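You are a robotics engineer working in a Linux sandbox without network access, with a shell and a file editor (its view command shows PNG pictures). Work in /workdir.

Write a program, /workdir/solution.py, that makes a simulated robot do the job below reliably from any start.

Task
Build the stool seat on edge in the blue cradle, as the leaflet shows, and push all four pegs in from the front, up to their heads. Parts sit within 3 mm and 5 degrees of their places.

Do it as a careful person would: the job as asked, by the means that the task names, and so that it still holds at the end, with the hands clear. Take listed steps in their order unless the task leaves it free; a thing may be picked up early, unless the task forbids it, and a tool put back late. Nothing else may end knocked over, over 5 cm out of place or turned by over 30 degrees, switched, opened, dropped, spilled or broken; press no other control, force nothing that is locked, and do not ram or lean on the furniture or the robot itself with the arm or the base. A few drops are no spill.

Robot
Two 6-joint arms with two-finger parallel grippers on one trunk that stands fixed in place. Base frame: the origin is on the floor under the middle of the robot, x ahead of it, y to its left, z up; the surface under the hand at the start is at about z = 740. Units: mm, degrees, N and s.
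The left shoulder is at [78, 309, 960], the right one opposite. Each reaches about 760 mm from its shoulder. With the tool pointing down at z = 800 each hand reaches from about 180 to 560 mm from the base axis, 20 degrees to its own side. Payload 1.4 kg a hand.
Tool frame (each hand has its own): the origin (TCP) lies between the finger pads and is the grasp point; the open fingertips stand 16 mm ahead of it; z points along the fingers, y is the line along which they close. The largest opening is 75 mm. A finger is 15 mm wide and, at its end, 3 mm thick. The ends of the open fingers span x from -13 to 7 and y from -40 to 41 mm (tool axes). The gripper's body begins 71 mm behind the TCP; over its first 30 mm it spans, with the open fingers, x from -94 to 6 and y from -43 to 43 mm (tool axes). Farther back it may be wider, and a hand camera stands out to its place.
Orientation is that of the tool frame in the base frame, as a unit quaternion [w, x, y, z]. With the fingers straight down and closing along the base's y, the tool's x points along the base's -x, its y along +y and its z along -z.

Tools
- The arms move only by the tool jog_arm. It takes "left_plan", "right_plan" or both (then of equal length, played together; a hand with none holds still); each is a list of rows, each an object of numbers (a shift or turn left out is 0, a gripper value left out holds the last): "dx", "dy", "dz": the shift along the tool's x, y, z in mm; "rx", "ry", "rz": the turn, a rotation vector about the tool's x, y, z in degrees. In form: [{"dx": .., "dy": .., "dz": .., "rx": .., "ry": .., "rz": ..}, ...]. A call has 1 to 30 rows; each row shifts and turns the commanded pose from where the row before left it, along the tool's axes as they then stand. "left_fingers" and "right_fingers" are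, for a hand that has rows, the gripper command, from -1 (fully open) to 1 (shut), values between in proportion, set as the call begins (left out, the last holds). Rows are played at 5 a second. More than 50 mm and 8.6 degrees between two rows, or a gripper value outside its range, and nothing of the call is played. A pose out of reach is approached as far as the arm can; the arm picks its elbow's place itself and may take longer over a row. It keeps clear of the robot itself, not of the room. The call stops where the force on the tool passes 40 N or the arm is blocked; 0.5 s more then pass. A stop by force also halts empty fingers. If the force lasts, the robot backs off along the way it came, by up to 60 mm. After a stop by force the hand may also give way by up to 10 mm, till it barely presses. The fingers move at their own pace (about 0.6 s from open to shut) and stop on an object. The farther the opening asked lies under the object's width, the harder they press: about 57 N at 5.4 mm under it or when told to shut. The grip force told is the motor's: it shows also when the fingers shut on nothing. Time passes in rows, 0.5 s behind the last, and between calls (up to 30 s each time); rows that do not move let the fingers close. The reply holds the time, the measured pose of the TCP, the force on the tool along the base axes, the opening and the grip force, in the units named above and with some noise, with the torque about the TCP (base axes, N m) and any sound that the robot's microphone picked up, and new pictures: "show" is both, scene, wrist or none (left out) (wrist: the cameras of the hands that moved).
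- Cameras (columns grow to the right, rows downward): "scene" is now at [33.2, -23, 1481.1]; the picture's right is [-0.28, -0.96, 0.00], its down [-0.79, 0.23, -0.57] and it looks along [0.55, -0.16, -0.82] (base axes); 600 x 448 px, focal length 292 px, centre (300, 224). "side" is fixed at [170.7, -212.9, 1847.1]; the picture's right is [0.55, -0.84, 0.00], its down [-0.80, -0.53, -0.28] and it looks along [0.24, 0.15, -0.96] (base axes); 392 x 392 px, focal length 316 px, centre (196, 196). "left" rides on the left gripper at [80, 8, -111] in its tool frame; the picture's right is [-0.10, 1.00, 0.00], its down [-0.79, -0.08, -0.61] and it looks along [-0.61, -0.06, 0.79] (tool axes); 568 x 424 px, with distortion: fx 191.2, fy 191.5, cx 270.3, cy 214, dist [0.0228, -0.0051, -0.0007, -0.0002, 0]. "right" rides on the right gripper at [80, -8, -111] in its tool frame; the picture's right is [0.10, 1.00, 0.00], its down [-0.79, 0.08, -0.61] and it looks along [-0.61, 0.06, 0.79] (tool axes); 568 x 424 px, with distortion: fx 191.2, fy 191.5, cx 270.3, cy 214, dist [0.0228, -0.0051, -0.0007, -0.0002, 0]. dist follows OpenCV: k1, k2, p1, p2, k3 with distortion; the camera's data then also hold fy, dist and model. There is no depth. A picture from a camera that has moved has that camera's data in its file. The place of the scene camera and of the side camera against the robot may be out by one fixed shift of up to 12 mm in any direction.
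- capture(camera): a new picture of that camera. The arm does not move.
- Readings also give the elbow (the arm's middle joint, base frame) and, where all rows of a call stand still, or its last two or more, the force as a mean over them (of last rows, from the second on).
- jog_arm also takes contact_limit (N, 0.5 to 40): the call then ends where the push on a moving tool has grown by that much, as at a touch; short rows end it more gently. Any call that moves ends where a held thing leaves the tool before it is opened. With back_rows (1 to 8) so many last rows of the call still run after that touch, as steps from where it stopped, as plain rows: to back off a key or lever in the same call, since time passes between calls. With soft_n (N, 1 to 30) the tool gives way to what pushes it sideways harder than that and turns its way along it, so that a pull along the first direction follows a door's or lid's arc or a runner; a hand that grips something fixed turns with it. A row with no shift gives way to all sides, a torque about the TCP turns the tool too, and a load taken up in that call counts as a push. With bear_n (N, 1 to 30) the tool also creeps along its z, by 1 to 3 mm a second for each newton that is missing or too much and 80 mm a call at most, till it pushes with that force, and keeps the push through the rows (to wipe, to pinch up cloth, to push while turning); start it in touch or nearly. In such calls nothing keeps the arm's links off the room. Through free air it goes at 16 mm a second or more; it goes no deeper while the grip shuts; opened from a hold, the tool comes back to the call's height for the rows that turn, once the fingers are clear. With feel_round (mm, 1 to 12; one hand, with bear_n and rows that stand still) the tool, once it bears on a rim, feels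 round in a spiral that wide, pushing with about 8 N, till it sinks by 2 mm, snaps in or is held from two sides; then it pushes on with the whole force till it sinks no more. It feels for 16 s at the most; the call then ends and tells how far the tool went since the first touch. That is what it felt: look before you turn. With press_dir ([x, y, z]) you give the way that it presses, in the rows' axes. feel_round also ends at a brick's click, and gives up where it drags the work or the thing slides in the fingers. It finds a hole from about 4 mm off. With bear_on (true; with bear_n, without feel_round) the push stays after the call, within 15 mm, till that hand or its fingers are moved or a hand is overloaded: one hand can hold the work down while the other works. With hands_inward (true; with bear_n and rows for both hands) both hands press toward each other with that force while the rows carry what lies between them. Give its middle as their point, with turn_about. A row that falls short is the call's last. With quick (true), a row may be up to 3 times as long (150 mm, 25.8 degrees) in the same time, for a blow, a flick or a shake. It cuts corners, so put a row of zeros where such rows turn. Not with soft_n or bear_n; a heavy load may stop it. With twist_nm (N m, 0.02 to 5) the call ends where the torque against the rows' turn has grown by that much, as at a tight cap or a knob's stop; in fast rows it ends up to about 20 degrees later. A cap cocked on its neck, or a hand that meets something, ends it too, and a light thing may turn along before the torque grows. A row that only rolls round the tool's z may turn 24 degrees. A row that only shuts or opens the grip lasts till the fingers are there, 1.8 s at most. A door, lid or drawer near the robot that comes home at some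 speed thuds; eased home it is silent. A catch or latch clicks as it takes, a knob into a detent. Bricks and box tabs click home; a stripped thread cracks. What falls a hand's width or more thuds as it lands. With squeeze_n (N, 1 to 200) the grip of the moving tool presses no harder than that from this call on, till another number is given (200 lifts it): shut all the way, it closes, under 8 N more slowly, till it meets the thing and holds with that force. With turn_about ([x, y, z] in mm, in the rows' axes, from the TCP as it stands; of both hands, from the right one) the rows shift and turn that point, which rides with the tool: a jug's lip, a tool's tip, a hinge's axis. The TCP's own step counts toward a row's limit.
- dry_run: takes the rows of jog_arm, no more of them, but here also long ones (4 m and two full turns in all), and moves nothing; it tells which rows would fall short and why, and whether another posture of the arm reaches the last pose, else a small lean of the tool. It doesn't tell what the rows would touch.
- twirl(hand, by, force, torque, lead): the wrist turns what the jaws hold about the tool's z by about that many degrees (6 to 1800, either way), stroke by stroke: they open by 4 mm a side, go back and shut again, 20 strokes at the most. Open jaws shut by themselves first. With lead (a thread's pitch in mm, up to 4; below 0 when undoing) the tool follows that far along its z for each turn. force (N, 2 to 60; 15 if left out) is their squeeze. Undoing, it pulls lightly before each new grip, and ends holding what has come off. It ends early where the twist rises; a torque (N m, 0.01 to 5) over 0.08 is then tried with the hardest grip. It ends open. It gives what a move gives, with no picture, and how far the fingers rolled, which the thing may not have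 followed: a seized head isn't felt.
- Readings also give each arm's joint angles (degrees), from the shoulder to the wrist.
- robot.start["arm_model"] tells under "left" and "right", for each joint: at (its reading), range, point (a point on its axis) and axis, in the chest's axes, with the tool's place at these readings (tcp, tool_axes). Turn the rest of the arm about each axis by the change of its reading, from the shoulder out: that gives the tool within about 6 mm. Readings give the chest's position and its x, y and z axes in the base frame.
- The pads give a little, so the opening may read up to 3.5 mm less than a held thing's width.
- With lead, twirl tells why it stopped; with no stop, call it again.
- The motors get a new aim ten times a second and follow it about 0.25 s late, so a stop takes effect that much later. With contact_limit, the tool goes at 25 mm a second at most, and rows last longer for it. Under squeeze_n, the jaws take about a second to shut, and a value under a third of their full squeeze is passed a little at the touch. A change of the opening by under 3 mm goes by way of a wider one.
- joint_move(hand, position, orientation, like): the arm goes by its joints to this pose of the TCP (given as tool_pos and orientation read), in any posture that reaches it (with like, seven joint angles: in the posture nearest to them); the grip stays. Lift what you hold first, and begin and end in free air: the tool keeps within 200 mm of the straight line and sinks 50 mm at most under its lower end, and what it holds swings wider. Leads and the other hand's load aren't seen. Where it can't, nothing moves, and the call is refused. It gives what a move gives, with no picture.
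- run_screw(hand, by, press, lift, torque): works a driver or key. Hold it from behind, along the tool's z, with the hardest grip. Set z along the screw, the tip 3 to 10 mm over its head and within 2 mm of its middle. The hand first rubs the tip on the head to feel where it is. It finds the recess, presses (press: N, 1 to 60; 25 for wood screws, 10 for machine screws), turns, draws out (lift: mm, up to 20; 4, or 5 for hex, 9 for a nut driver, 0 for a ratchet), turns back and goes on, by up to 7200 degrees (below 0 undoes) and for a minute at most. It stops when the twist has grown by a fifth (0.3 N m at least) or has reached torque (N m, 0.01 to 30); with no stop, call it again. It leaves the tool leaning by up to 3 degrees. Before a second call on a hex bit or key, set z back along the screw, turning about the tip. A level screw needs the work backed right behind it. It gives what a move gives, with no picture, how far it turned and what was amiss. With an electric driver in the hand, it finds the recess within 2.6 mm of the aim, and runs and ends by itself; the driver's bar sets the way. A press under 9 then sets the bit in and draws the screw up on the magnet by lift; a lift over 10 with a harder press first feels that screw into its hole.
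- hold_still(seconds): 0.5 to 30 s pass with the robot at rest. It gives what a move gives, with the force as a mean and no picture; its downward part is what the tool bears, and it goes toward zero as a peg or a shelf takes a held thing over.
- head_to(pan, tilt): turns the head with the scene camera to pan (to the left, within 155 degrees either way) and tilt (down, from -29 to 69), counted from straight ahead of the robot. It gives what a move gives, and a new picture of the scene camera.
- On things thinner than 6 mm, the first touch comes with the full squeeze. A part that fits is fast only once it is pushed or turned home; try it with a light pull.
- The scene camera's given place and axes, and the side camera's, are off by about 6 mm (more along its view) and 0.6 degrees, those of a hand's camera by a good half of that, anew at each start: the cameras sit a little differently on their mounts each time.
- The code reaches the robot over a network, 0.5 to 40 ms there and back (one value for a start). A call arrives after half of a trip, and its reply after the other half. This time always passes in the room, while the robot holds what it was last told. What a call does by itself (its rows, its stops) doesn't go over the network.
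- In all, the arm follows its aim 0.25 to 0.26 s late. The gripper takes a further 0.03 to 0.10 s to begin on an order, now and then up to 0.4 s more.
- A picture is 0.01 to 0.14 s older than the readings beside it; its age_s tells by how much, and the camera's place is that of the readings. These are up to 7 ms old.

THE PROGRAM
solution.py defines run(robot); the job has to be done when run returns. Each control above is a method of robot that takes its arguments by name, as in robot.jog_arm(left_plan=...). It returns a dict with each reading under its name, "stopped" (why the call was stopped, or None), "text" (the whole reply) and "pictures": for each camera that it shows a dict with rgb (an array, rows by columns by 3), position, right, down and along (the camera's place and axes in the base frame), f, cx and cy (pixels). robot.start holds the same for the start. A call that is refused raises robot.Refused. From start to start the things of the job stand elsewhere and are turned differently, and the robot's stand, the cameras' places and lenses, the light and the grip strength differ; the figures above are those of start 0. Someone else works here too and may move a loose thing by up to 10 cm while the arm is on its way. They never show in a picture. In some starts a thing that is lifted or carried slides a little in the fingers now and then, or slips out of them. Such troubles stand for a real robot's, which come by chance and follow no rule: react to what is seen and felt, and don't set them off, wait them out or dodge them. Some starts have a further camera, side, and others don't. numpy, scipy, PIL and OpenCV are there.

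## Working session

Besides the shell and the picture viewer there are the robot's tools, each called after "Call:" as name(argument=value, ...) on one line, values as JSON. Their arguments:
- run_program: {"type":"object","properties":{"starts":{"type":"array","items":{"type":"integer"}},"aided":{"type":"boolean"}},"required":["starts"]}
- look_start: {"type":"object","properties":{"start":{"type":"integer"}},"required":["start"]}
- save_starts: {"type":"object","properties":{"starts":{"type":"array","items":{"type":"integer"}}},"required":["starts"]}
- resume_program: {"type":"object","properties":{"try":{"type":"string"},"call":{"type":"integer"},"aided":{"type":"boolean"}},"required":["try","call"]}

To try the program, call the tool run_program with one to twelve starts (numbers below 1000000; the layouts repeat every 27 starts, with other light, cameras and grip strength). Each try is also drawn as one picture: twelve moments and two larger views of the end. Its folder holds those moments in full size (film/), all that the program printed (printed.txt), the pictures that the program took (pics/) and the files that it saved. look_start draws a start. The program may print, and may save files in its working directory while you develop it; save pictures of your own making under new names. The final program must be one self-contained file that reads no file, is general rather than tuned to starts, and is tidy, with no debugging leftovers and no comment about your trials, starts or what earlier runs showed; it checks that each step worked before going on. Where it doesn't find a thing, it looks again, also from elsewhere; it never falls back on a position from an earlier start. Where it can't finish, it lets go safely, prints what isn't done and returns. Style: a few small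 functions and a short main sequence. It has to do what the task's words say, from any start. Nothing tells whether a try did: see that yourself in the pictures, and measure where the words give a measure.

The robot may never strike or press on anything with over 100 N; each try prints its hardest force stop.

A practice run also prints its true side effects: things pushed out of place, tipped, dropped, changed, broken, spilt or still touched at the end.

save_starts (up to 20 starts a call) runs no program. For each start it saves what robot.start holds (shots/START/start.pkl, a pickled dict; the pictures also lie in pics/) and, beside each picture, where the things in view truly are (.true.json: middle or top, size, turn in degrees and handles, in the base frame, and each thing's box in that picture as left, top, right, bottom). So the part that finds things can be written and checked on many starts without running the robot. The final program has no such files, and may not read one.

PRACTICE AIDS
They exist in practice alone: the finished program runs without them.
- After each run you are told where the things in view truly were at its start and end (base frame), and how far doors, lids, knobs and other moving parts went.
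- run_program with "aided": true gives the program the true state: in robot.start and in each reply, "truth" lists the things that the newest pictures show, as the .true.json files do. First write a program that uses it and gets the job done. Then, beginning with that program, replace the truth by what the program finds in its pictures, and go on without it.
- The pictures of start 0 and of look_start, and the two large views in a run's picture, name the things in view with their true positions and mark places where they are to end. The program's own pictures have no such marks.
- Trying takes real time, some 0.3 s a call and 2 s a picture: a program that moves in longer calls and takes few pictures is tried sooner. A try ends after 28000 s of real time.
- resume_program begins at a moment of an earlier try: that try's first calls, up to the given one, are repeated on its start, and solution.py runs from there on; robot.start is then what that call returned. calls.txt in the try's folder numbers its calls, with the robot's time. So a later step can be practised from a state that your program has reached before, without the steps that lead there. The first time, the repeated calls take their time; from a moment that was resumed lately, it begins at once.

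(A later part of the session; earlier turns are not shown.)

```bash
cd /workdir; cat src/d_* src/e_*
```

```text
# ---------------------------------------------------------------- the arms

OPEN, EMPTY = 75, 2.5  # the widest opening, and one that is narrower than any part
DRAG = np.array([.47, 1.4, 1.08, 1.3, 1.05, .87])  # how far each joint trails its aim, to begin with
SPRINGS = np.array([40, 40, 40, 5, 5, 5])  # the joints' stiffness in N m per radian
UNSURE = .6  # the share of a surprise that is put down to the motors' aim, while that is poorly known
RUN_UP = .8  # a joint stops repeatably only after this much travel in one direction
RUN_INS = 18, 12, 7  # and the tool only after a run; the longest one within reach is taken

# An arm's errors: per joint an offset, a backlash, a sag and a passing error; a shift of its base;
# a twist of its tool.
OFFSET, BACKLASH, SAG, PASSING, BASE, TOOL = (slice(a, b) for a, b in
                                              ((0, 6), (6, 12), (12, 18), (18, 24), (24, 27), (27, 33)))
ERROR_SIZES = np.r_[[1.5, 2, 2, 2.5, 2, 3], [.25] * 6, [.7] * 6, [.1, .12, .12, .25, .25, .25], [8] * 3, [1] * 3, [.4] * 3]


def finger_points():
    points = []
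    for z in (16, 11, 5, -2, -10, -20, -31, -43, -55, -68):
        x0, x1, thick = (np.interp(-z, -FINGER_SECTIONS[:, 0], column) for column in FINGER_SECTIONS.T[1:])
        points += [(x, y, z) for x in np.linspace(x0, x1, int((x1 - x0) / 11) + 2) for y in (0, thick)]
    return np.array(points)


# The hand as balls (x, y, z, radius): palm, motor and the camera's rod.
FINGER_POINTS = finger_points()
HAND_BALLS = np.array([(x, y, -86, 18) for x in (-80, -56, -32, -8) for y in (-30, -10, 10, 30)]
                      + [(-44, 0, -120, 35), (-44, 0, -155, 30), (10, 0, -130, 10), (35, 0, -130, 10), (60, 0, -125, 10)])
# The robot's own body as boxes: pedestal, plate, a margin before it, the head's pole and the arms' feet.
TRUNK = np.array([[(-200, -205, 0), (154, 205, 805)], [(-200, -425, 805), (156, 425, 882)],
                  [(0, -425, 835), (168, 425, 862)], [(-200, -90, 882), (55, 90, 1600)],
                  [(0, 240, 882), (120, 360, 1000)], [(0, -360, 882), (120, -240, 1000)]])
BERTH = 37  # the robot does not take a hand's camera nearer to its pedestal and plate


def hand_bodies(T, width):
    return [(PALM, T), *((finger, T @ shift(y=s * width / 2)) for s, finger in zip(SIDES, FINGERS))]


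def with_radius(points, radius):
    return np.c_[points, np.full(len(points), radius)]


def eased(path):
    """The path without its first point, and slowing down at its end."""
    path = list(path)
    for k in range(2):
        if np.abs(path[-1] - path[-2]).max() > .6:
            path.insert(-1, .3 * path[-2] + .7 * path[-1])
    return path[1:]


class Arm:
    """One arm. Joint angles q and poses are true ones, as far as its errors have been learned."""

    def __init__(self, robot, name):
        self.robot, self.name = robot, name
        start, model = robot.start, robot.start['arm_model'][name]
        chest = pose(start['chest position'], Rotation.from_matrix(np.transpose(start['chest axes'])).as_matrix())
        self.used = np.diff(model['range'])[:, 0] > 0
        self.zero, self.limits, pivots, axes = (np.array(model[key])[self.used] for key in ('at', 'range', 'point', 'axis'))
        self.pivots, self.axes = apply(chest, pivots), axes @ chest[:3, :3].T / norm(axes, axis=1)[:, None]
        self.screws = np.zeros((6, 4, 4))
        self.screws[:, :3, :3] = np.cross(np.eye(3), self.axes[:, None])
        self.screws[:, :3, 3] = np.cross(self.pivots, self.axes)
        self.rest = chest @ pose(model['tcp'], Rotation.from_matrix(np.transpose(model['tool_axes'])).as_matrix())
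        self.errors, self.cov = np.zeros(len(ERROR_SIZES)), np.diag(ERROR_SIZES ** 2)
        self.side, self.bias, self.drag = np.zeros(6), np.zeros(6), DRAG.copy()
        self.read(start)
        self.aim, self.unsure = self.reading.copy(), UNSURE
        self.mount = inv(self.chain(self.reading)[0]) @ View(start['pictures'][name]).T
        self.lens, self.berth = self.mount[:3, 3], BERTH  # where the robot takes its camera to be, and how far from its body
        self.held, self.grip, self.grip_cov = None, EYE, None  # the part in the hand, and its pose in the tool's axes
        self.way_out = None  # the shift that takes the hand clear of what it works on

    def chain(self, q):
        """The tool's pose, the joints' pivots, and the tool's twist (own axes) per degree of each joint."""
        angles = np.radians(q - self.zero)[:, None, None]
        turns = EYE + np.sin(angles) * self.screws + (1 - np.cos(angles)) * (self.screws @ self.screws)
        links = np.array(list(itertools.accumulate(turns, np.matmul)))
        T = links[-1] @ self.rest
        pivots = (links[:, :3, :3] @ self.pivots[..., None])[..., 0] + links[:, :3, 3]
        axes = (links[:, :3, :3] @ self.axes[..., None])[..., 0] @ T[:3, :3]
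        return T, pivots, np.hstack([np.radians(np.cross(axes, (T[:3, 3] - pivots) @ T[:3, :3])), axes]).T

    def invert(self, goal, q):
        """The joint angles nearest to q for that pose of the bare chain, and by how much they miss it."""
        scale = np.array([1, 1, 1, 3, 3, 3])
        for _ in range(25):
            T, _, J = self.chain(q)
            step = inv(T) @ goal
            miss = np.r_[step[:3, 3], np.degrees(cv2.Rodrigues(step[:3, :3])[0][:, 0])] * scale
            J = J * scale[:, None]
            change = solve(J.T @ J + .01 * np.eye(6), J.T @ miss)
            before, q = q, np.clip(q + change / max(1, np.abs(change).max() / 25), *self.limits.T)
            if np.abs(q - before).max() < 1e-3:
                break
        return q, norm(miss)

    def read(self, reply):
        w, *xyz = reply[self.name + '_orientation']
        T = pose(reply[self.name + '_tool_pos'], Rotation.from_quat([*xyz, w]).as_matrix())
        rounded = np.array(reply[self.name + '_joint angles'])[self.used]
        rough, _, J = self.chain(rounded)
        self.reading = rounded + solve(J.T @ J + 10 * np.eye(6), J.T @ untwist(inv(rough) @ T))
        self.width = reply[self.name + '_width']

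    def burden(self, q):
        """A measure of the hand's weight on each joint."""
        T, _, J = self.chain(q)
        return T[2, :3] @ (J[:3] + np.radians(np.cross(J[3:].T, [-40, 0, -90])).T) / 5

    def error_terms(self, q):
        """The matrix that turns the error parameters into errors of the joint angles."""
        return np.hstack([np.eye(6), np.diag(self.side), np.diag(self.burden(q)), np.eye(6), np.zeros((6, 9))])

    def lead(self, q):
        """How far the motors must aim beyond where the joints are to stop; the shoulder drags more under a load."""
        burden = self.burden(q)
        return self.side * self.drag * np.r_[1, .2 + .64 * abs(burden[1]), np.ones(4)] + .14 * burden + self.bias

    @property
    def q(self):
        return self.reading + self.error_terms(self.reading) @ self.errors

    def place(self, q):
        return shift(*self.errors[BASE]) @ self.chain(q)[0] @ twist(self.errors[TOOL])

    @property
    def T(self):
        return self.place(self.q)

    def reach(self, T, near=None):
        """The joint angles for a pose of the tool, or None where it is out of reach."""
        goal = shift(*-self.errors[BASE]) @ T @ inv(twist(self.errors[TOOL]))
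        if near is None:
            wrist, rest = (apply(P, (-44, 0, -170)) - self.pivots[0] for P in (goal, self.rest))
            swing = np.degrees(np.arctan2(wrist[1], wrist[0]) - np.arctan2(rest[1], rest[0]))
            near = np.r_[self.zero[0] + swing * self.axes[0, 2], 20, 80, 20, 90, 0]
        q, miss = self.invert(goal, near)
        return q if miss < .3 and self.leeway(q) > 0 else None

    def leeway(self, q):
        """How far the joints are from their ends, from a stretched elbow and from a wrist right over the shoulder."""
        reading, radius = q - self.errors[OFFSET], norm((self.chain(q)[1][3] - self.pivots[0])[:2])
        return min(*reading - self.limits[:, 0] - 2.5, *self.limits[:, 1] - reading - 2.5, q[1] + 25, 2 * q[2] - 34, radius / 4 - 25)

    def sensitivity(self):
        """The tool's twist per unit of each error parameter."""
        T, _, J = self.chain(self.q)
        H = J @ self.error_terms(self.reading)
        H[:3, BASE], H[:, TOOL] = T[:3, :3].T, np.eye(6)
        return H

    def doubt(self):
        H = self.sensitivity()
        return H @ self.cov @ H.T

    def calibrate(self, fit):
        """Takes in a fit of fixed things that was made in the tool's frame with self.doubt()."""
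        doubt = self.doubt()
        gain = self.cov @ self.sensitivity().T @ inv(doubt)
        self.errors += gain @ untwist(inv(twist(fit.twist)))
        self.cov -= gain @ (doubt - fit.cov) @ gain.T

    def forget(self, share):
        """Lets the passing errors fade by that share, and the offsets drift a little."""
        keep = np.ones(len(self.errors))
        keep[PASSING] = 1 - share
        self.errors *= keep
        self.cov = self.cov * keep * keep[:, None] + np.diag((1 - keep ** 2) * ERROR_SIZES ** 2)
        self.cov[OFFSET, OFFSET] += .02 * share ** 2 * np.eye(6)

    def hand_balls(self, width, T, fine=False):
        """The hand at pose T as balls (x, y, z, radius)."""
        points = np.vstack([(FINGER_POINTS + (0, width / 2, 0)) * (1, s, 1) for s in SIDES])
        fingers = with_radius(points, 0) if fine else with_radius(points[::5], 6)
        balls = np.vstack([fingers, HAND_BALLS, [*self.mount[:3, 3] + (3, 0, -6), 20]])
        return np.c_[apply(T, balls[:, :3]), balls[:, 3]]

    def balls(self, q, width=None, load=True, fine=False):
        """The arm from the elbow on, its hand and its load as balls."""
        T, pivots = self.place(q), self.chain(q)[1] + self.errors[BASE]
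        balls = [self.hand_balls(self.width if width is None else width, T, fine),
                 with_radius(np.vstack([np.linspace(pivots[2], pivots[3], 6), pivots[4]]), 48)]
        if load and self.held:
            balls.append(with_radius(apply(T @ self.grip, self.held.shape.points[::5 if fine else 20]), 0))
        return np.vstack(balls)

    def intrusion(self, reading, berth=BERTH):
        """How much further ahead the camera would have to be to keep its berth from the robot's body."""
        lens = apply(self.chain(reading)[0], self.lens)
        aside = norm((lens - lens.clip(TRUNK[:2, 0], TRUNK[:2, 1]))[:, 1:], axis=1)
        near = aside < berth
        return max([0, *TRUNK[:2, 1, 0][near] + np.sqrt(berth ** 2 - aside[near] ** 2) - lens[0]])

    def shy(self, aim):
        """The aim, shifted ahead where its lead would take the camera too near the robot's body."""
        ahead = self.intrusion(aim, self.berth)
        return self.invert(shift(x=ahead) @ self.chain(aim)[0], aim)[0] if 0 < ahead < self.berth else aim

    def play(self, aims, **options):
        """Sends the motors through these joint aims."""
        path = [self.aim]
        for aim in np.clip(aims, *(self.limits + (.5, -.5)).T):
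            step = untwist(inv(self.chain(path[-1])[0]) @ self.chain(aim)[0])
            path += list(np.linspace(path[-1], aim, int(max(norm(step[:3]) / 45, norm(step[3:]) / 7.5)) + 2)[1:])
        for first in range(0, len(path) - 1, 30):
            piece = path[first:first + 31]
            steps = [untwist(inv(self.chain(a)[0]) @ self.chain(b)[0]) for a, b in zip(piece, piece[1:])]
            rows = [dict(zip(('dx', 'dy', 'dz', 'rx', 'ry', 'rz'), step.tolist())) for step in steps]
            reply = self.robot.jog_arm(**{self.name + '_plan': rows}, **options)
            self.read(reply)
            self.aim = piece[-1]
            short = any('out of reach' in key for key in reply)
            self.berth += 4 * ("the robot's body" in reply['text'])
            self.unsure = UNSURE if short or reply['stopped'] else self.unsure
            if reply['stopped'] or any('out of reach' in key for key in reply): log(reply['text'], self.aim, self.reading)  #dbg
            if reply['stopped'] or short and (np.abs(self.aim - self.reading) > DRAG + 3).any():
                self.aim, self.bias, self.side = self.reading.copy(), np.zeros(6), np.zeros(6)
                raise Setback(f"the {self.name} arm stopped: {reply['stopped'] or 'out of reach'}")
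        if self.held and self.width < EMPTY:
            raise Setback(f'the {self.name} hand has lost its part')

    def follow(self, path, free=True):
        """Moves through true joint angles, leading each joint by its drag. In free air that is learned."""
        aims, last, run = [], self.q, np.zeros(6)
        path = eased([last, *path])
        for q in path:
            side = np.where(np.abs(q - last) > .05, np.sign(q - last), self.side)
            run = np.where(side == self.side, run, 0) + np.abs(q - last)
            self.side, last = side, q
            aims.append(self.shy(q - self.error_terms(q) @ self.errors + self.lead(q)))
        travel = np.abs(path[-1] - self.q).max()
        self.play(aims + aims[-1:])
        jlog(self, path, run, free)  #dbg
        if free:
            surprise = (self.aim - self.reading - self.lead(path[-1])) * (run > .6)
            self.drag = np.clip(self.drag + .2 * surprise.clip(-1, 1) * self.side, .6 * DRAG, 1.4 * DRAG)
            if travel > 8:  # nothing was touched, so the motors' aim is not quite where it was thought to be
                self.aim, self.bias = self.aim - self.unsure * (surprise + self.bias), .25 * surprise.clip(-1, 1)
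                self.unsure = max(.2, self.unsure / (1 + self.unsure))
            else:
                self.bias = np.clip(self.bias + .3 * surprise, -.6, .6)
        self.forget(min(1, (.15 if free else .6) + travel / 20))

    def line(self, goal, step=12):
        """The joint path that takes the tool straight to the goal."""
        start, path = self.T, [self.q]
        change = untwist(inv(start) @ goal)
        count = int(max(norm(change[:3]) / step, norm(change[3:]) / 4)) + 1
        for k in range(count):
            path.append(self.reach(start @ twist(change * (k + 1) / count), path[-1]))
            if path[-1] is None:
                raise Setback(f'the {self.name} hand does not reach far enough')
        return path[1:]

    def leave(self):
        """Takes the hand out of what it works on, as far as it reaches with the elbow still bent. Tells if that is clear."""
        offset, self.way_out = self.way_out, None
        for share, bend in ((1, 35), (.8, 30), (.6, 0), (.4, 0)) if offset is not None else ():
            goal = shift(*share * offset) @ self.T
            q = self.reach(goal, self.q)
            if q is not None and q[2] > bend:
                self.follow(self.line(goal, 4), free=False)
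                return share > .7
        return offset is None

    def settle(self, goal, way, beyond=0):
        """Runs along the way to the goal, each joint with a run-up; and without a halt so far beyond, where it may touch."""
        for run in RUN_INS:
            q = self.reach(shift(*-run * way) @ goal, self.q)
            if q is not None and not self.intrusion(q - self.errors[OFFSET] + DRAG * np.sign(q - self.q), self.berth):
                break
        start = self.line(shift(*-run * way) @ goal)
        end = self.reach(goal, start[-1])
        if end is None:
            raise Setback(f'the {self.name} hand does not reach far enough')
        step = end - start[-1]
        side = np.where((np.abs(step) > .2) | (self.side == 0), np.copysign(1, step), self.side)
        run_up = np.linspace(end - side * np.maximum(np.abs(step), RUN_UP), end, 6)
        onward = np.linspace(end, end + step * (step * side > 0) * beyond / run, beyond // 3 + 1)[1:]
        self.follow([*start[:-1], run_up[0], *run_up, *onward], free=not beyond)

    def advance(self, goal):
        """Goes on to a goal close by, perhaps in contact, without turning a joint back by a mere trifle."""
        path = self.line(goal, 2.5)
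        step = path[-1] - self.q
        self.follow(np.where((step * self.side < 0) & (np.abs(step) < .3), self.q, path), free=False)

    def shove(self, force, point):
        """Presses briefly with a force at a point, leading each joint as far as its spring needs for that."""
        J, force = self.chain(self.q)[2], force @ self.T[:3, :3]
        torques = force @ np.degrees(J[:3]) + np.cross(apply(inv(self.T), point), force) @ J[3:]
        lead = np.degrees(torques / 1000 / SPRINGS)
        self.play([self.aim + share * lead for share in (.3, .6, 1, 1, .6, .3, 0, 0)])
        self.forget(.8)

    def relax(self):
        """Takes the strain out of the joints, so that the hand does not jump when it lets go."""
        self.side = np.zeros(6)
        self.play([self.reading + self.lead(self.q)] * 2)

    def fingers(self, width):
        self.play([self.aim] * 4, **{self.name + '_fingers': float(np.clip(1 - 2 * width / OPEN, -1, 1))})


# ---------------------------------------------------------------- the stool

class Joint:
    """Where a part goes in the cradle, what it goes into and which way, and its leading points.

    The stages tell how far the part has yet to go when these points enter, when it is caught by
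    the joint, when the hand may let go of it, and when it counts as home.
    """

    def __init__(self, name, shape, place, hosts, axis, tips, stages):
        self.name, self.shape, self.T, self.hosts = name, shape, shift(*place), hosts
        self.axis, self.tips = np.array(axis, float), np.array(tips, float)
        self.depth, self.caught, self.enough, self.home = stages


RAIL_TIPS = [(0, -PITCH - 15, -15), (0, PITCH + 15, -15)]
SLAT_TIPS = [(0, -15, -109), (0, 15, -109)]
BOTTOM = Joint('bottom rail', RAIL, (0, 0, 48.5), [], -UP, RAIL_TIPS, (27, 5, 2, 2))
SLATS = [Joint(f'{name} slat', SLAT, (0, y, 143.5), [BOTTOM], -UP, SLAT_TIPS, (29, 27.8, 14, 3))
         for name, y in (('left', PITCH), ('middle', 0), ('right', -PITCH))]
TOP = Joint('top rail', RAIL, (0, 0, 238.5), SLATS, -UP, RAIL_TIPS, (29, 27.8, 14, 2))
PEGS = [Joint(f'{name} peg of the {hosts[0].name}', PEG, hosts[0].T[:3, 3] + (-11.3, y, 0), hosts, (1, 0, 0),
              [(22.5, 0, 0)], (23.2, 15, 8, 1.8))
        for hosts in ([TOP, *SLATS], [BOTTOM]) for name, y in (('left', PITCH), ('right', -PITCH))]
JOINTS = [BOTTOM, *SLATS, TOP, *PEGS]


# ---------------------------------------------------------------- what stands on the bench

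BOARD = 9  # the parts boards' height over the table
# Boxes behind the cradle: the foot and the top of the leaning leaflet, the wall and its shelf.
BACKDROP = [[(175, -230, 0), (900, 230, 110)], [(220, -230, 0), (900, 230, 290)],
            [(340, -2000, 0), (900, 2000, 2000)], [(40, -2000, 630), (900, 2000, 2000)]]


class Part:
    """A thing with its pose T in the world, and the covariance of that pose along the world's axes."""

    def __init__(self, shape, T, cov=None):
        self.shape, self.T, self.cov = shape, T, cov


class Bench:
    """The robot and all that is known of its workplace."""

    def __init__(self, robot):
        self.robot = robot
        self.arms = [Arm(robot, name) for name in ('left', 'right')]
        self.cradle, self.loose, self.sockets = None, [], []
        self.built = {}  # for each joint that holds its part: how far that still has to go in
        self.surveyed, self.setbacks = False, 0
        self.sway = EYE  # how the work has moved in the cradle

    def other(self, arm):
        return self.arms[arm is self.arms[0]]

    def seat(self, joint):
        return self.sway @ self.cradle.T @ joint.T

    def way(self, joint):
        return self.seat(joint)[:3, :3] @ joint.axis

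    def offset(self, joint, T):
        """How far a part at T still has to go in, and how far its leading points are off to the side."""
        off = apply(inv(self.seat(joint)) @ T, joint.tips) - joint.tips
        togo = -off @ joint.axis
        return togo.max(), np.abs(off + togo[:, None] * joint.axis).max()

    def bodies(self, things):
        return [(thing.shape, self.seat(thing) if thing in JOINTS else thing.T) for thing in things]

    def standing(self, *but):
        """The bodies of all things that stand on the bench."""
        return self.bodies(thing for thing in [self.cradle, *self.built, *self.loose, *self.sockets] if thing not in but)

    def loads(self):
        return [(arm.held.shape, arm.T @ arm.grip) for arm in self.arms if arm.held]

    def needs(self, shape):
        return any(joint.shape is shape and joint not in self.built for joint in JOINTS)

    def missing(self, shape):
        """How many parts of a shape are not accounted for."""
        known = [*self.built, *self.loose, *(arm.held for arm in self.arms if arm.held)]
        return sum(joint.shape is shape for joint in JOINTS) - sum(thing.shape is shape for thing in known)

    def hands(self):
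        return [body for arm in self.arms for body in hand_bodies(arm.T, arm.width)]

    def fit(self, view, things, frame, cov):
        """Fits some of the things, moved as one, to a view; from many starts if they may be far off."""
        starts = [0, *RNG.normal(size=(min(80, int(np.trace(cov[:3, :3]) / 15)), 6))] if self.cradle in things else [0]
        bodies, others = self.bodies(things), self.standing(*things) + self.loads()
        fit = max((Fit(view, bodies, frame, cov, others, start=start) for start in starts), key=lambda fit: fit.quality)
        note(view, 'fixed' if self.cradle in things else 'near', fit, [(s, fit.move @ T) for s, T in self.bodies(things)], self.standing(*things) + self.loads())  #dbg
        return fit

    def view(self, arm, steady=True):
        """A new picture from a hand's camera. The arm is calibrated on the cradle, and on the work if that is steady."""
        reply = self.robot.jog_arm(**{arm.name + '_plan': [{}]}, show='wrist')
        arm.read(reply)
        view = View(reply['pictures'][arm.name])
        view.arm = arm  #dbg
        view.T, view.blockers = arm.T @ arm.mount, self.hands()
        fixed = [self.cradle, *(joint for joint, togo in self.built.items() if steady and togo <= joint.home)]
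        fit = self.fit(view, fixed, arm.T, arm.doubt())
        if fit.weight > 40 and fit.quality > (.5 if arm.errors.any() else .73):
            arm.calibrate(fit)
        elif fit.weight > 500 and arm.errors.any():
            self.check_cradle(view, fixed)
        view.T, view.blockers = arm.T @ arm.mount, self.hands()
        return view

    def check_cradle(self, view, fixed):
        """Where the cradle does not show as expected, looks whether it has been pushed or taken elsewhere."""
        fit = self.fit(view, fixed, self.cradle.T, spread(12, 12, 1.5, .3, .5, 4))
        x, y, _, _, _, yaw = fit.twist * (fit.quality > .55)
        if fit.quality < .4 or norm((x, y, 2.5 * yaw)) > 4:
            self.cradle.T = self.cradle.T @ shift(x, y) @ turn(z=yaw)
            for arm in self.arms:
                arm.cov[BASE, BASE] += 16 * np.eye(3)
            raise Setback('the cradle has been moved')

    def refit(self, view, part):
        """Updates a part's pose from a view, if it shows there about where it is expected."""
        others = self.standing(part) + self.loads()
        fit = PartFit(view, part.shape, part.T, shift(*part.T[:3, 3]), part.cov + spread(1, .4), others)
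        note(view, 'part', fit, [(part.shape, fit.raw)], others)  #dbg
        if fit.found:
            part.T, part.cov = fit.T, fit.cov
        return fit.found


class Room:
    """The obstacles for one arm at one moment."""

    def __init__(self, bench, arm, more=(), floor=BOARD, but=(), alone=False, slack=0):
        self.arm, self.cradle, self.slack = arm, bench.cradle.T, slack
        blocks = [(T, bounds) for shape, T in [*bench.standing(*but), *more] for bounds in shape.bounds]
        blocks += [(self.cradle, bounds) for bounds in [[(-2000, -2000, -500), (2000, 2000, floor)], *BACKDROP]]
        blocks += [(shift(*arm.errors[BASE]), bounds) for bounds in TRUNK]
        self.frames = np.array([inv(T @ shift(*np.mean(bounds, 0))) for T, bounds in blocks])
        self.halves = np.array([np.ptp(bounds, axis=0) / 2 - slack for _, bounds in blocks])
        other = bench.other(arm)
        self.balls = None if alone else other.balls(other.q, load=other.held not in but)

    def gap(self, balls):
        """The least distance of the balls from the things."""
        local = np.abs(self.frames[:, :3, :3] @ balls[:, :3].T + self.frames[:, :3, 3:]) - self.halves[..., None]
        return (norm(local.clip(0), axis=1) + local.max(1).clip(None, 0) - balls[:, 3]).min()

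    def clearance(self, q, width=None, load=True):
        gap = self.gap(self.arm.balls(q, width, load, fine=True))
        if self.balls is None:
            return gap
        balls = self.arm.balls(q, width, load)
        apart = norm(balls[:, None, :3] - self.balls[:, :3], axis=2) - balls[:, 3:] - self.balls[:, 3]
        return min(gap, apart.min() - 10)

    def steps(self, a, b, length):
        ends = [self.arm.place(q)[:3, 3] for q in (a, (a + b) / 2, b)]
        count = int(max(norm(np.diff(ends, axis=0), axis=1).sum() / length, np.abs(b - a).max() * 6 / length)) + 1
        return np.linspace(a, b, count + 1)[1:]

    def route(self, goal):
        """A free joint path to the goal, with a wide margin if there is room for that."""
        for margin in (25, 8):
            corners = self.detour(self.arm.q, goal, margin)
            if corners:
                return np.vstack([self.steps(a, b, 35) for a, b in zip(corners, corners[1:])])
        raise Setback(f'no free way for the {self.arm.name} hand')

    def detour(self, start, goal, margin):
        """The corners of a joint path that is tighter than the margin only near its ends, or None."""
        ends = [(self.arm.place(q)[:3, 3], self.clearance(q) - 2) for q in (start, goal)]

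        def free(a, b):
            for q in RNG.permutation(self.steps(a, b, 18)):
                here = self.arm.place(q)[:3, 3]
                if self.clearance(q) < min(margin, *(gap + margin / 125 * norm(here - end) for end, gap in ends)):
                    return False
            return True

        if free(start, goal):
            return [start, goal]
        trees = [[[start]], [[goal]]]
        for attempt in range(600):
            via = start + (goal - start) * RNG.random()
            if attempt % 3:
                via += RNG.normal(size=6) * min(40, 8 + attempt / 4) - (0, 8, 0, 0, 0, 0)
            else:  # the hand drawn back and raised
                via = self.arm.reach(shift(z=RNG.uniform(0, 80)) @ self.arm.place(via) @ shift(z=-RNG.uniform(0, 80)), via)
            if via is None or self.arm.leeway(via) < 0 or self.clearance(via) < margin:
                continue
            legs = [next((path + [via] for path in tree[:1] + sorted(tree[1:], key=lambda p: norm(p[-1] - via))[:2]
                          if free(path[-1], via)), None) for tree in trees]
            if all(legs):
                return legs[0] + legs[1][-2::-1]
            for tree, leg in zip(trees, legs):
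                tree += [leg] if leg else []
        return None


def travel(bench, arm, goal):
    """Takes the tool to a pose, round all obstacles."""
    q = arm.reach(goal)
    if q is None:
        raise Setback(f'the {arm.name} hand does not reach far enough')
    arm.follow(Room(bench, arm).route(q))
```

```bash
cd /workdir; cat src/f_* src/g_*
```

```text
# ---------------------------------------------------------------- finding things

TABLE = 740
# Each kind of part: what is seen of it at rest, and its pose over the surface.
RESTS = [(SLAT, STORED_SLAT, shift(z=110)), (SLAT, SLAT, shift(z=7) @ turn(y=90)),
         (RAIL, RAIL, shift(z=15)), (RAIL, RAIL, shift(z=12) @ turn(y=90)), (PEG, PEG, shift(z=7))]
# The tint of each thing, and how much that varies with the light.
TINTS = {CRADLE: ((-.1, -.16, -.55), (.16, .16, .6)), RAIL: ((.17, .36, -.35), (.2, .22, .6)),
         SLAT: ((.17, .28, -.48), (.15, .17, .5)), PEG: ((.5, .6, -.95), (.2, .24, .75))}
TINTS[STORED_SLAT] = TINTS[SLAT]


def resemblance(view, shape, pixels, along, weights, inner):
    """How well outlines, lengthwise and crosswise alike, and the tint within them match the picture."""
    way = np.exp(2j * np.angle(along))
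    share = .5 + .5 * np.cos(np.angle(way) - np.angle((weights * way).sum(-1, keepdims=True)))
    match = view.frames(pixels) * (view.at(view.grain, pixels) * way.conj()).real
    lengthwise, crosswise = ((w * match).sum(-1) / (w.sum(-1) + 1e-9) for w in (weights * share, weights * (1 - share)))
    tint, width = TINTS[shape]
    off = (((view.at(view.tint, inner) - tint) / width) ** 2).sum(-1)
    return np.sqrt(lengthwise.clip(0) * (crosswise + .1).clip(0) * (view.frames(inner) / (1 + off ** 3)).mean(-1))


def likeness(bench, view, part):
    """How much the view shows the part where it is thought to be, and how much of it should show."""
    others, inner = bench.standing(part) + bench.loads(), apply(part.T, part.shape.core)
    _, pixels, normals, weights = outline(view, [(part.shape, part.T)], others)
    inner = inner[~hidden(view.T[:3, 3], inner, others + view.blockers)]
    if not len(inner):
        return 0, 1e-3
    score = resemblance(view, part.shape, pixels, normals @ (1j, -1), weights, view.project(inner))
    return score * (len(inner) / len(part.shape.core)) ** .4, weights.sum() + 1e-3


def placed(points, places):
    """The points, laid down at each of some places (x, y, z, turn in radians)."""
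    flat = points[..., :2] @ (1, 1j) * np.exp(1j * places[:, 3:]) + places[:, :1] + 1j * places[:, 1:2]
    return np.stack([flat.real, flat.imag, points[..., 2] + places[:, 2:3]], -1)


def guess_places(view, points, steps, levels, count=200000):
    """Places that put one of these level edge points on an edge in the picture."""
    eye, pixels = view.T[:3, 3], np.argwhere(np.abs(view.grain) > .4)[:, ::-1]
    along = np.exp(.5j * np.angle(view.at(view.grain, pixels)))
    i, k, z = RNG.integers(len(pixels), size=count), RNG.integers(len(points), size=count), RNG.choice(levels, count)
    a, b = ((eye[:2] + ray[:, :2] * ((points[k, 2] + z - eye[2]) / ray[:, 2].clip(None, -1e-3))[:, None]) @ (1, 1j)
            for ray in (view.rays(pixels + step)[i] for step in (0, np.c_[along.real, along.imag])))
    yaw = np.angle((b - a) * RNG.choice(SIDES, count) / (steps[k, :2] @ (1, 1j)))
    flat = a - points[k, :2] @ (1, 1j) * np.exp(1j * yaw)
    return np.c_[flat.real, flat.imag, z, yaw]


def candidates(view, shape, rest, levels, possible):
    """The few poses in which a shape at rest looks most like something in the view."""
    points, steps, faces = apply(rest, shape.points), shape.steps @ rest[:3, :3].T, shape.faces @ inv(rest)

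    def rate(places, some):
        eye = placed((view.T[:3, 3] - places[:, :3])[:, None], places * (0, 0, 0, -1))[:, 0]
        facing = (np.einsum('nk,sfk->nsf', eye, faces[some, :, :3]) + faces[some, :, 3] > 0).any(2)
        a, b, inner = (view.project(placed(p, places)) for p in (points[some], (points + steps)[some], apply(rest, shape.core)))
        return resemblance(view, shape, a, (b - a) @ (1, 1j), facing * norm(b - a, axis=2), inner)

    upper = (np.abs(steps[:, 2]) < .01) & (faces[..., 2] > .5).any(1)
    places = guess_places(view, points[upper], steps[upper], levels)
    places = places[possible(places[:, :3])][:40000]
    for samples, jitter in ((60, 4), (150, 2), (300, 0)):
        some = RNG.choice(len(points), samples)
        scores = np.concatenate([rate(places[i:i + 4000], some) for i in range(0, len(places), 4000)] + [[]])
        places = places[np.argsort(-scores)[:(scores > .1).sum()]]
        places = places[np.sort(np.unique(places // (8, 8, 99, .3), axis=0, return_index=True)[1])][:250]
        places = np.vstack([places, *(places + jitter * RNG.normal(size=places.shape) * (1, 1, 0, 1 / shape.size)
                                      for _ in range(9 * (jitter > 0)))])
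    apart = [p for i, p in enumerate(places) if (norm(places[:i, :2] - p[:2], axis=1) > 15).all()]
    return [shift(*p[:3]) @ turn(z=np.degrees(p[3])) @ rest for p in apart[:7]]


def resting(shape):
    """The covariance of the pose of a part that has only been glimpsed at rest."""
    return spread(5, 5, 4, *[1.5 if shape is RAIL else .7] * 2, 1.5 + 120 / shape.size)


class Sighting(Part):
    """Something that might be a loose part of some kind."""

    def __init__(self, kind, shape, T):
        super().__init__(shape, T, resting(shape))
        self.kind, self.fitted = kind, {}

    def support(self, bench, views):
        """Its likeness in the views, best and mean alike, and the part as the most telling view shows it."""
        for view in views:
            if view not in self.fitted:
                self.fitted[view] = Part(self.shape, self.T, self.cov + spread(2, .5))
                bench.refit(view, self.fitted[view])
        scores, weights = np.transpose([likeness(bench, view, self.fitted[view]) for view in views])
        return (scores.max() + np.average(scores, weights=weights)) / 2, self.fitted[views[np.argmax(scores * weights)]]


def sightings(bench, view):
    """Whatever in a view might be a loose part."""
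    def on_bench(points):
        x, y, z = apply(inv(bench.cradle.T), points).T
        over_cradle = (np.abs(x) < 70) & (np.abs(y) < 140)
        return (x > -200) & (x < np.where(np.abs(y) < 230, 170, 240)) & (np.abs(y) < 560) & ((z > BOARD + 5) == over_cradle)

    found = [Sighting(kind, shape, T) for kind, shape, rest in RESTS
             if bench.needs(kind) and (kind is not PEG or view.T[2, 3] < TABLE + 550)
             for T in candidates(view, shape, rest, TABLE + np.array([BOARD, BOARD, 20]), on_bench)]
    if BOTTOM not in bench.built:  # a rail may lie askew in the cradle
        found.append(Sighting(RAIL, RAIL, bench.seat(BOTTOM) @ shift(-2, 0, 4) @ turn(y=15)))
    for sighting in found:
        bench.refit(view, sighting)
    return [sighting for sighting in found if likeness(bench, view, sighting)[0] > .2]


def take_stock(bench, views):
    """Takes those sightings for the loose parts that all views bear out best, and that don't overlap."""
    bench.sockets = [socket for socket in bench.sockets if all(norm((part.T - socket.T)[:3, 3]) > 25 for part in bench.loose)]
    bench.loose, options = [], []
    for view in views:
        view.sightings = sightings(bench, view) if view.sightings is None else view.sightings
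        options += view.sightings
    while True:
        taken = bench.bodies([bench.cradle, *bench.built, *bench.loose])
        options = [option for option in options if bench.missing(option.kind) > 0 and not any(
            shape.holds(apply(inv(T) @ option.T, option.shape.core)).any() for shape, T in taken)]
        best = least((-score - .2 * (option.shape is STORED_SLAT), option, part) for option in options
                     for score, part in [option.support(bench, views)] if score > .31)
        if not best:
            return
        _, option, part = best
        options.remove(option)
        bench.loose.append(Part(option.kind, part.T, part.cov))
        bench.loose[-1].score = -best[0] - .2 * (part.shape is STORED_SLAT)  #dbg
        if option.shape is STORED_SLAT:
            bench.sockets.append(Part(SOCKET, part.T))


# ---------------------------------------------------------------- choosing grasps

STANDBY = 22  # how far before its opening a part is first looked at
AWKWARD = 2.5  # a strain that is worth a hand-over


class Grasp:
    """A pose T of the tool in a part's axes, the width it holds, how little it is liked and its opening before."""

    def __init__(self, T, width, cost, gape=None):
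        self.T, self.width, self.cost, self.gape = T, width, cost, gape or min(OPEN, width + 26)


def leaning(back, up, lean):
    """The tool at a point of the x-z plane, closing along y, its fingers leaning from down toward +x."""
    return shift(-back, 0, up) @ turn(y=180 - lean)


# A peg can't be picked up in these grasps, only be taken from the other hand.
FLAT = [Grasp(leaning(21.5, 7.5, lean), 14, 9, 40) for lean in (62, 64)]
GRASPS = {
    RAIL: [Grasp(side @ leaning(back, 21 - width / 2 - max(lean - 40, 0) / 10 if width > 24 else 5 - max(lean - 40, 0) / 10, lean), width,
                 abs(lean - 20) / 30 + abs(back - 5) / 30 + (width > 24))
           for side, width in ((turn(z=90), 24), (turn(y=90) @ turn(z=90), 30))
           for lean in (-20, 0, 20, 35, 48, 60, 70) for back in (-55, -20, 0, 20, 55)],
    SLAT: [Grasp(leaning(back, up - 109, lean), 54, abs(lean - 68) / 10 + abs(up - 86) / 20 + abs(back - 4) / 5)
           for lean, up in ((68, 86), (63, 84), (68, 96), (74, 98), (80, 122)) for back in (4, 8, 12.5)],
    PEG: [Grasp(T, 14, cost + (48 - gape) / 10, gape) for gape in (48, 35, 25) for T, cost in
          [(leaning(20.5, up, lean), abs(lean - 45) / 8) for lean, up in ((45, 12), (38, 12.5), (52, 11), (25, 13))]
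          + [(shift(x=-11.5) @ turn(z=heading) @ leaning(lean / 3.5, 12, lean), 4)
             for heading, lean in ((0, 0), (0, 20), (180, 0), (180, 25), (180, 45))]]
    + [Grasp(turn(z=90 * s) @ leaning(lean / 3.5, 12, lean), 45, 7, 62) for s in SIDES for lean in (0, 20, 40)]  # by its ends
    + [Grasp(leaning(-11.5, 10.5, 0), 6, 8, 32), Grasp(leaning(-17, 14.5, -30), 6, 8, 32)]  # by its shaft
    + FLAT,
}


def way_in(part_T, grasp, shape):
    """The direction in which the open hand comes up to a part."""
    if shape is SLAT and abs(part_T[2, 2]) > .7:
        return (part_T @ grasp.T)[:3, 2]
    return -UP


def way_out(bench, joint, T):
    """The shift that takes the hand at T off the part that it has put into a joint."""
    return -60 * T[:3, 2] if joint in SLATS else -50 * bench.way(joint)


def strain(room, T, offsets, width):
    """How awkward the tool's pose T is, together with these shifts of it; infinite where it can't be."""
    q, worst = None, 0
    for offset in [np.zeros(3), *offsets]:
        q = room.arm.reach(shift(*offset) @ T, q)
        gap = -1 if q is None else room.clearance(q, width, load=False)
        if gap < 0 or room.arm.intrusion(q - room.arm.errors[OFFSET]) > room.slack:
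            return np.inf
        worst = max(worst, max(0, 25 - room.arm.leeway(q)) / 10 + max(0, 55 - q[2], q[2] - 140) / 10 + max(0, 3 - gap) / 3)
    return worst


def least(options):
    """The cheapest of some (cost, ...) options, or None if all are impossible."""
    best = min(options, key=lambda option: option[0], default=None)
    return best if best and best[0] < np.inf else None


def stand_off(room, T, way, back, width):
    """A free pose about so far before T along the way; where the wrist is cramped, one that is higher and steeper."""
    poses = [shift(*back * (raised * UP - share * way)) @ T @ turn(y=raised * back / 3)
             for share, raised in ((1, 0), (.7, 0), (.7, .5), (.5, 0), (.5, .5))]
    best = least((strain(room, P, [], width) + number / 2, P) for number, P in enumerate(poses))


def picks(bench, part, arm, grasps):
    """For each grasp that can pick the part up: its strain and the fitting one of the part's like poses."""
    foot = apply(inv(bench.cradle.T) @ part.T, part.shape.points)[:, 2].min()
    room = Room(bench, arm, floor=min(BOARD, foot), alone=True)

    def effort(T, grasp):
        way = way_in(T, grasp, part.shape)
        cost = strain(room, T @ grasp.T, (-12 * way, 45 * UP), grasp.gape)
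        return np.inf if cost < np.inf and stand_off(room, T @ grasp.T, way, 90, grasp.gape) is None else cost

    found = {grasp: least((effort(T, grasp), T) for T in part.T @ SYMMETRIES[part.shape] if (T @ grasp.T)[2, 2] < -.03)
             for grasp in grasps}
    return {grasp: best for grasp, best in found.items() if best}


def placings(bench, joint, arm, grasps, slack=0):
    """For each grasp that can put a part into the joint: its strain and the part's like pose there."""
    seat = bench.seat(joint)
    room = Room(bench, arm, more=[(joint.shape, seat)], floor=0, alone=True, slack=slack)
    end = seat @ shift(*-min(slack, joint.enough / 2) * joint.axis)
    back = -(joint.depth + STANDBY + 3 - 2 * slack) * bench.way(joint)
    care = 3 if joint is TOP else 1  # that rail has to meet three tenons at once
    found = {grasp: least((care * strain(room, T, [back, .6 * way_out(bench, joint, T)], grasp.width + 6), S)
                          for S in SYMMETRIES[joint.shape] for T in [end @ S @ grasp.T] if T[2, 2] < -.03) for grasp in grasps}
    return {grasp: best for grasp, best in found.items() if best}


def costs(found):
    return {grasp: cost + grasp.cost for grasp, (cost, _) in found.items()}


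def fitting_grasps(bench, joint):
    """For each arm the costs of the grasps that fit the joint; with less to spare where none does."""
    for slack in (0, 4):
        fitting = {arm: costs(placings(bench, joint, arm, GRASPS[joint.shape], slack)) for arm in bench.arms}
        if any(fitting.values()):
            break
    return fitting


def meeting(bench, shape, giver, gives, takes):
    """The best (cost, giver's grasp, taker's grasp, the part's pose, its like pose) for a hand-over."""
    options, taker = [], bench.other(giver)
    rooms = [Room(bench, arm, alone=True) for arm in (giver, taker)]
    pairs = [(gives[give] + takes[take], give, take, S) for give in gives for take in takes for S in SYMMETRIES[shape]
             if hands_apart(shape, giver, give, taker, take, S)]
    for cost, give, take, S in itertools.islice(itertools.cycle(sorted(pairs, key=lambda pair: pair[0])[:12]), 480):
        pointing = turn(z=RNG.uniform(10, 70) * np.sign(-giver.pivots[0, 1])) @ turn(y=RNG.uniform(100, 170))
        T = shift(*RNG.uniform((330, -90, 960), (430, 90, 1100))) @ pointing @ turn(z=RNG.uniform(-120, 120)) @ inv(give.T)
        cost += strain(rooms[1], T @ S @ take.T, [-60 * (T @ S @ take.T)[:3, 2]], take.gape)
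        if cost < np.inf:
            options.append((cost + strain(rooms[0], T @ give.T, [-50 * (T @ give.T)[:3, 2]], give.gape), give, take, T, S))
    return least(options)


def hands_apart(shape, giver, give, taker, take, like):
    """Whether two hands can hold a part at once, the second grasp being meant for that like pose of it."""
    one = giver.hand_balls(give.width, give.T, fine=shape is PEG)[:, None]
    two = taker.hand_balls(take.width, like @ take.T, fine=shape is PEG)
    return (norm(one[..., :3] - two[:, :3], axis=2) - one[..., 3] - two[:, 3]).min() > (4.5 if shape is PEG else 12)


def vantage(bench, room, points, sight, distance):
    """A tool pose from which the hand's camera has the points in plain view, about along the sight line."""
    arm, spot, options = room.arm, np.mean(points, 0), []
    heading = np.degrees(np.arctan2(*(spot - arm.pivots[0])[1::-1]))
    for _ in range(1500):
        R = turn(z=heading + RNG.normal() * 30) @ leaning(0, 0, RNG.uniform(-10, 100)) @ turn(z=RNG.normal() * 25)
        x, y, far = RNG.normal() * .3, RNG.uniform(-.7, -.1), RNG.uniform(1, 2)
        ray = (R @ arm.mount)[:3, :3] @ (x, y, 1) / norm((x, y, 1))
        T = shift(*spot - far * distance * ray - (R @ arm.mount)[:3, 3]) @ R
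        options.append((4 * norm(ray - sight / norm(sight)) + 3 * (far - 1) + 1.5 * np.hypot(x, y + .35), T))
    other = bench.other(arm)
    blockers, best = bench.standing() + hand_bodies(other.T, other.width), (np.inf, None)
    for cost, T in sorted(options, key=lambda option: option[0]):
        if cost > best[0]:
            break
        q, camera = arm.reach(T), T @ arm.mount
        if q is not None and room.clearance(q, OPEN) > 20:
            x, y, z = apply(inv(camera), points).T
            lost = (np.abs(x) > 1.25 * z) | (np.abs(y) > z) | hidden(camera[:3, 3], points, blockers + hand_bodies(T, OPEN))
            best = least([best, (cost + strain(room, T, [], OPEN) + 6 * lost.mean(), T)]) or best
    return best[1]
```

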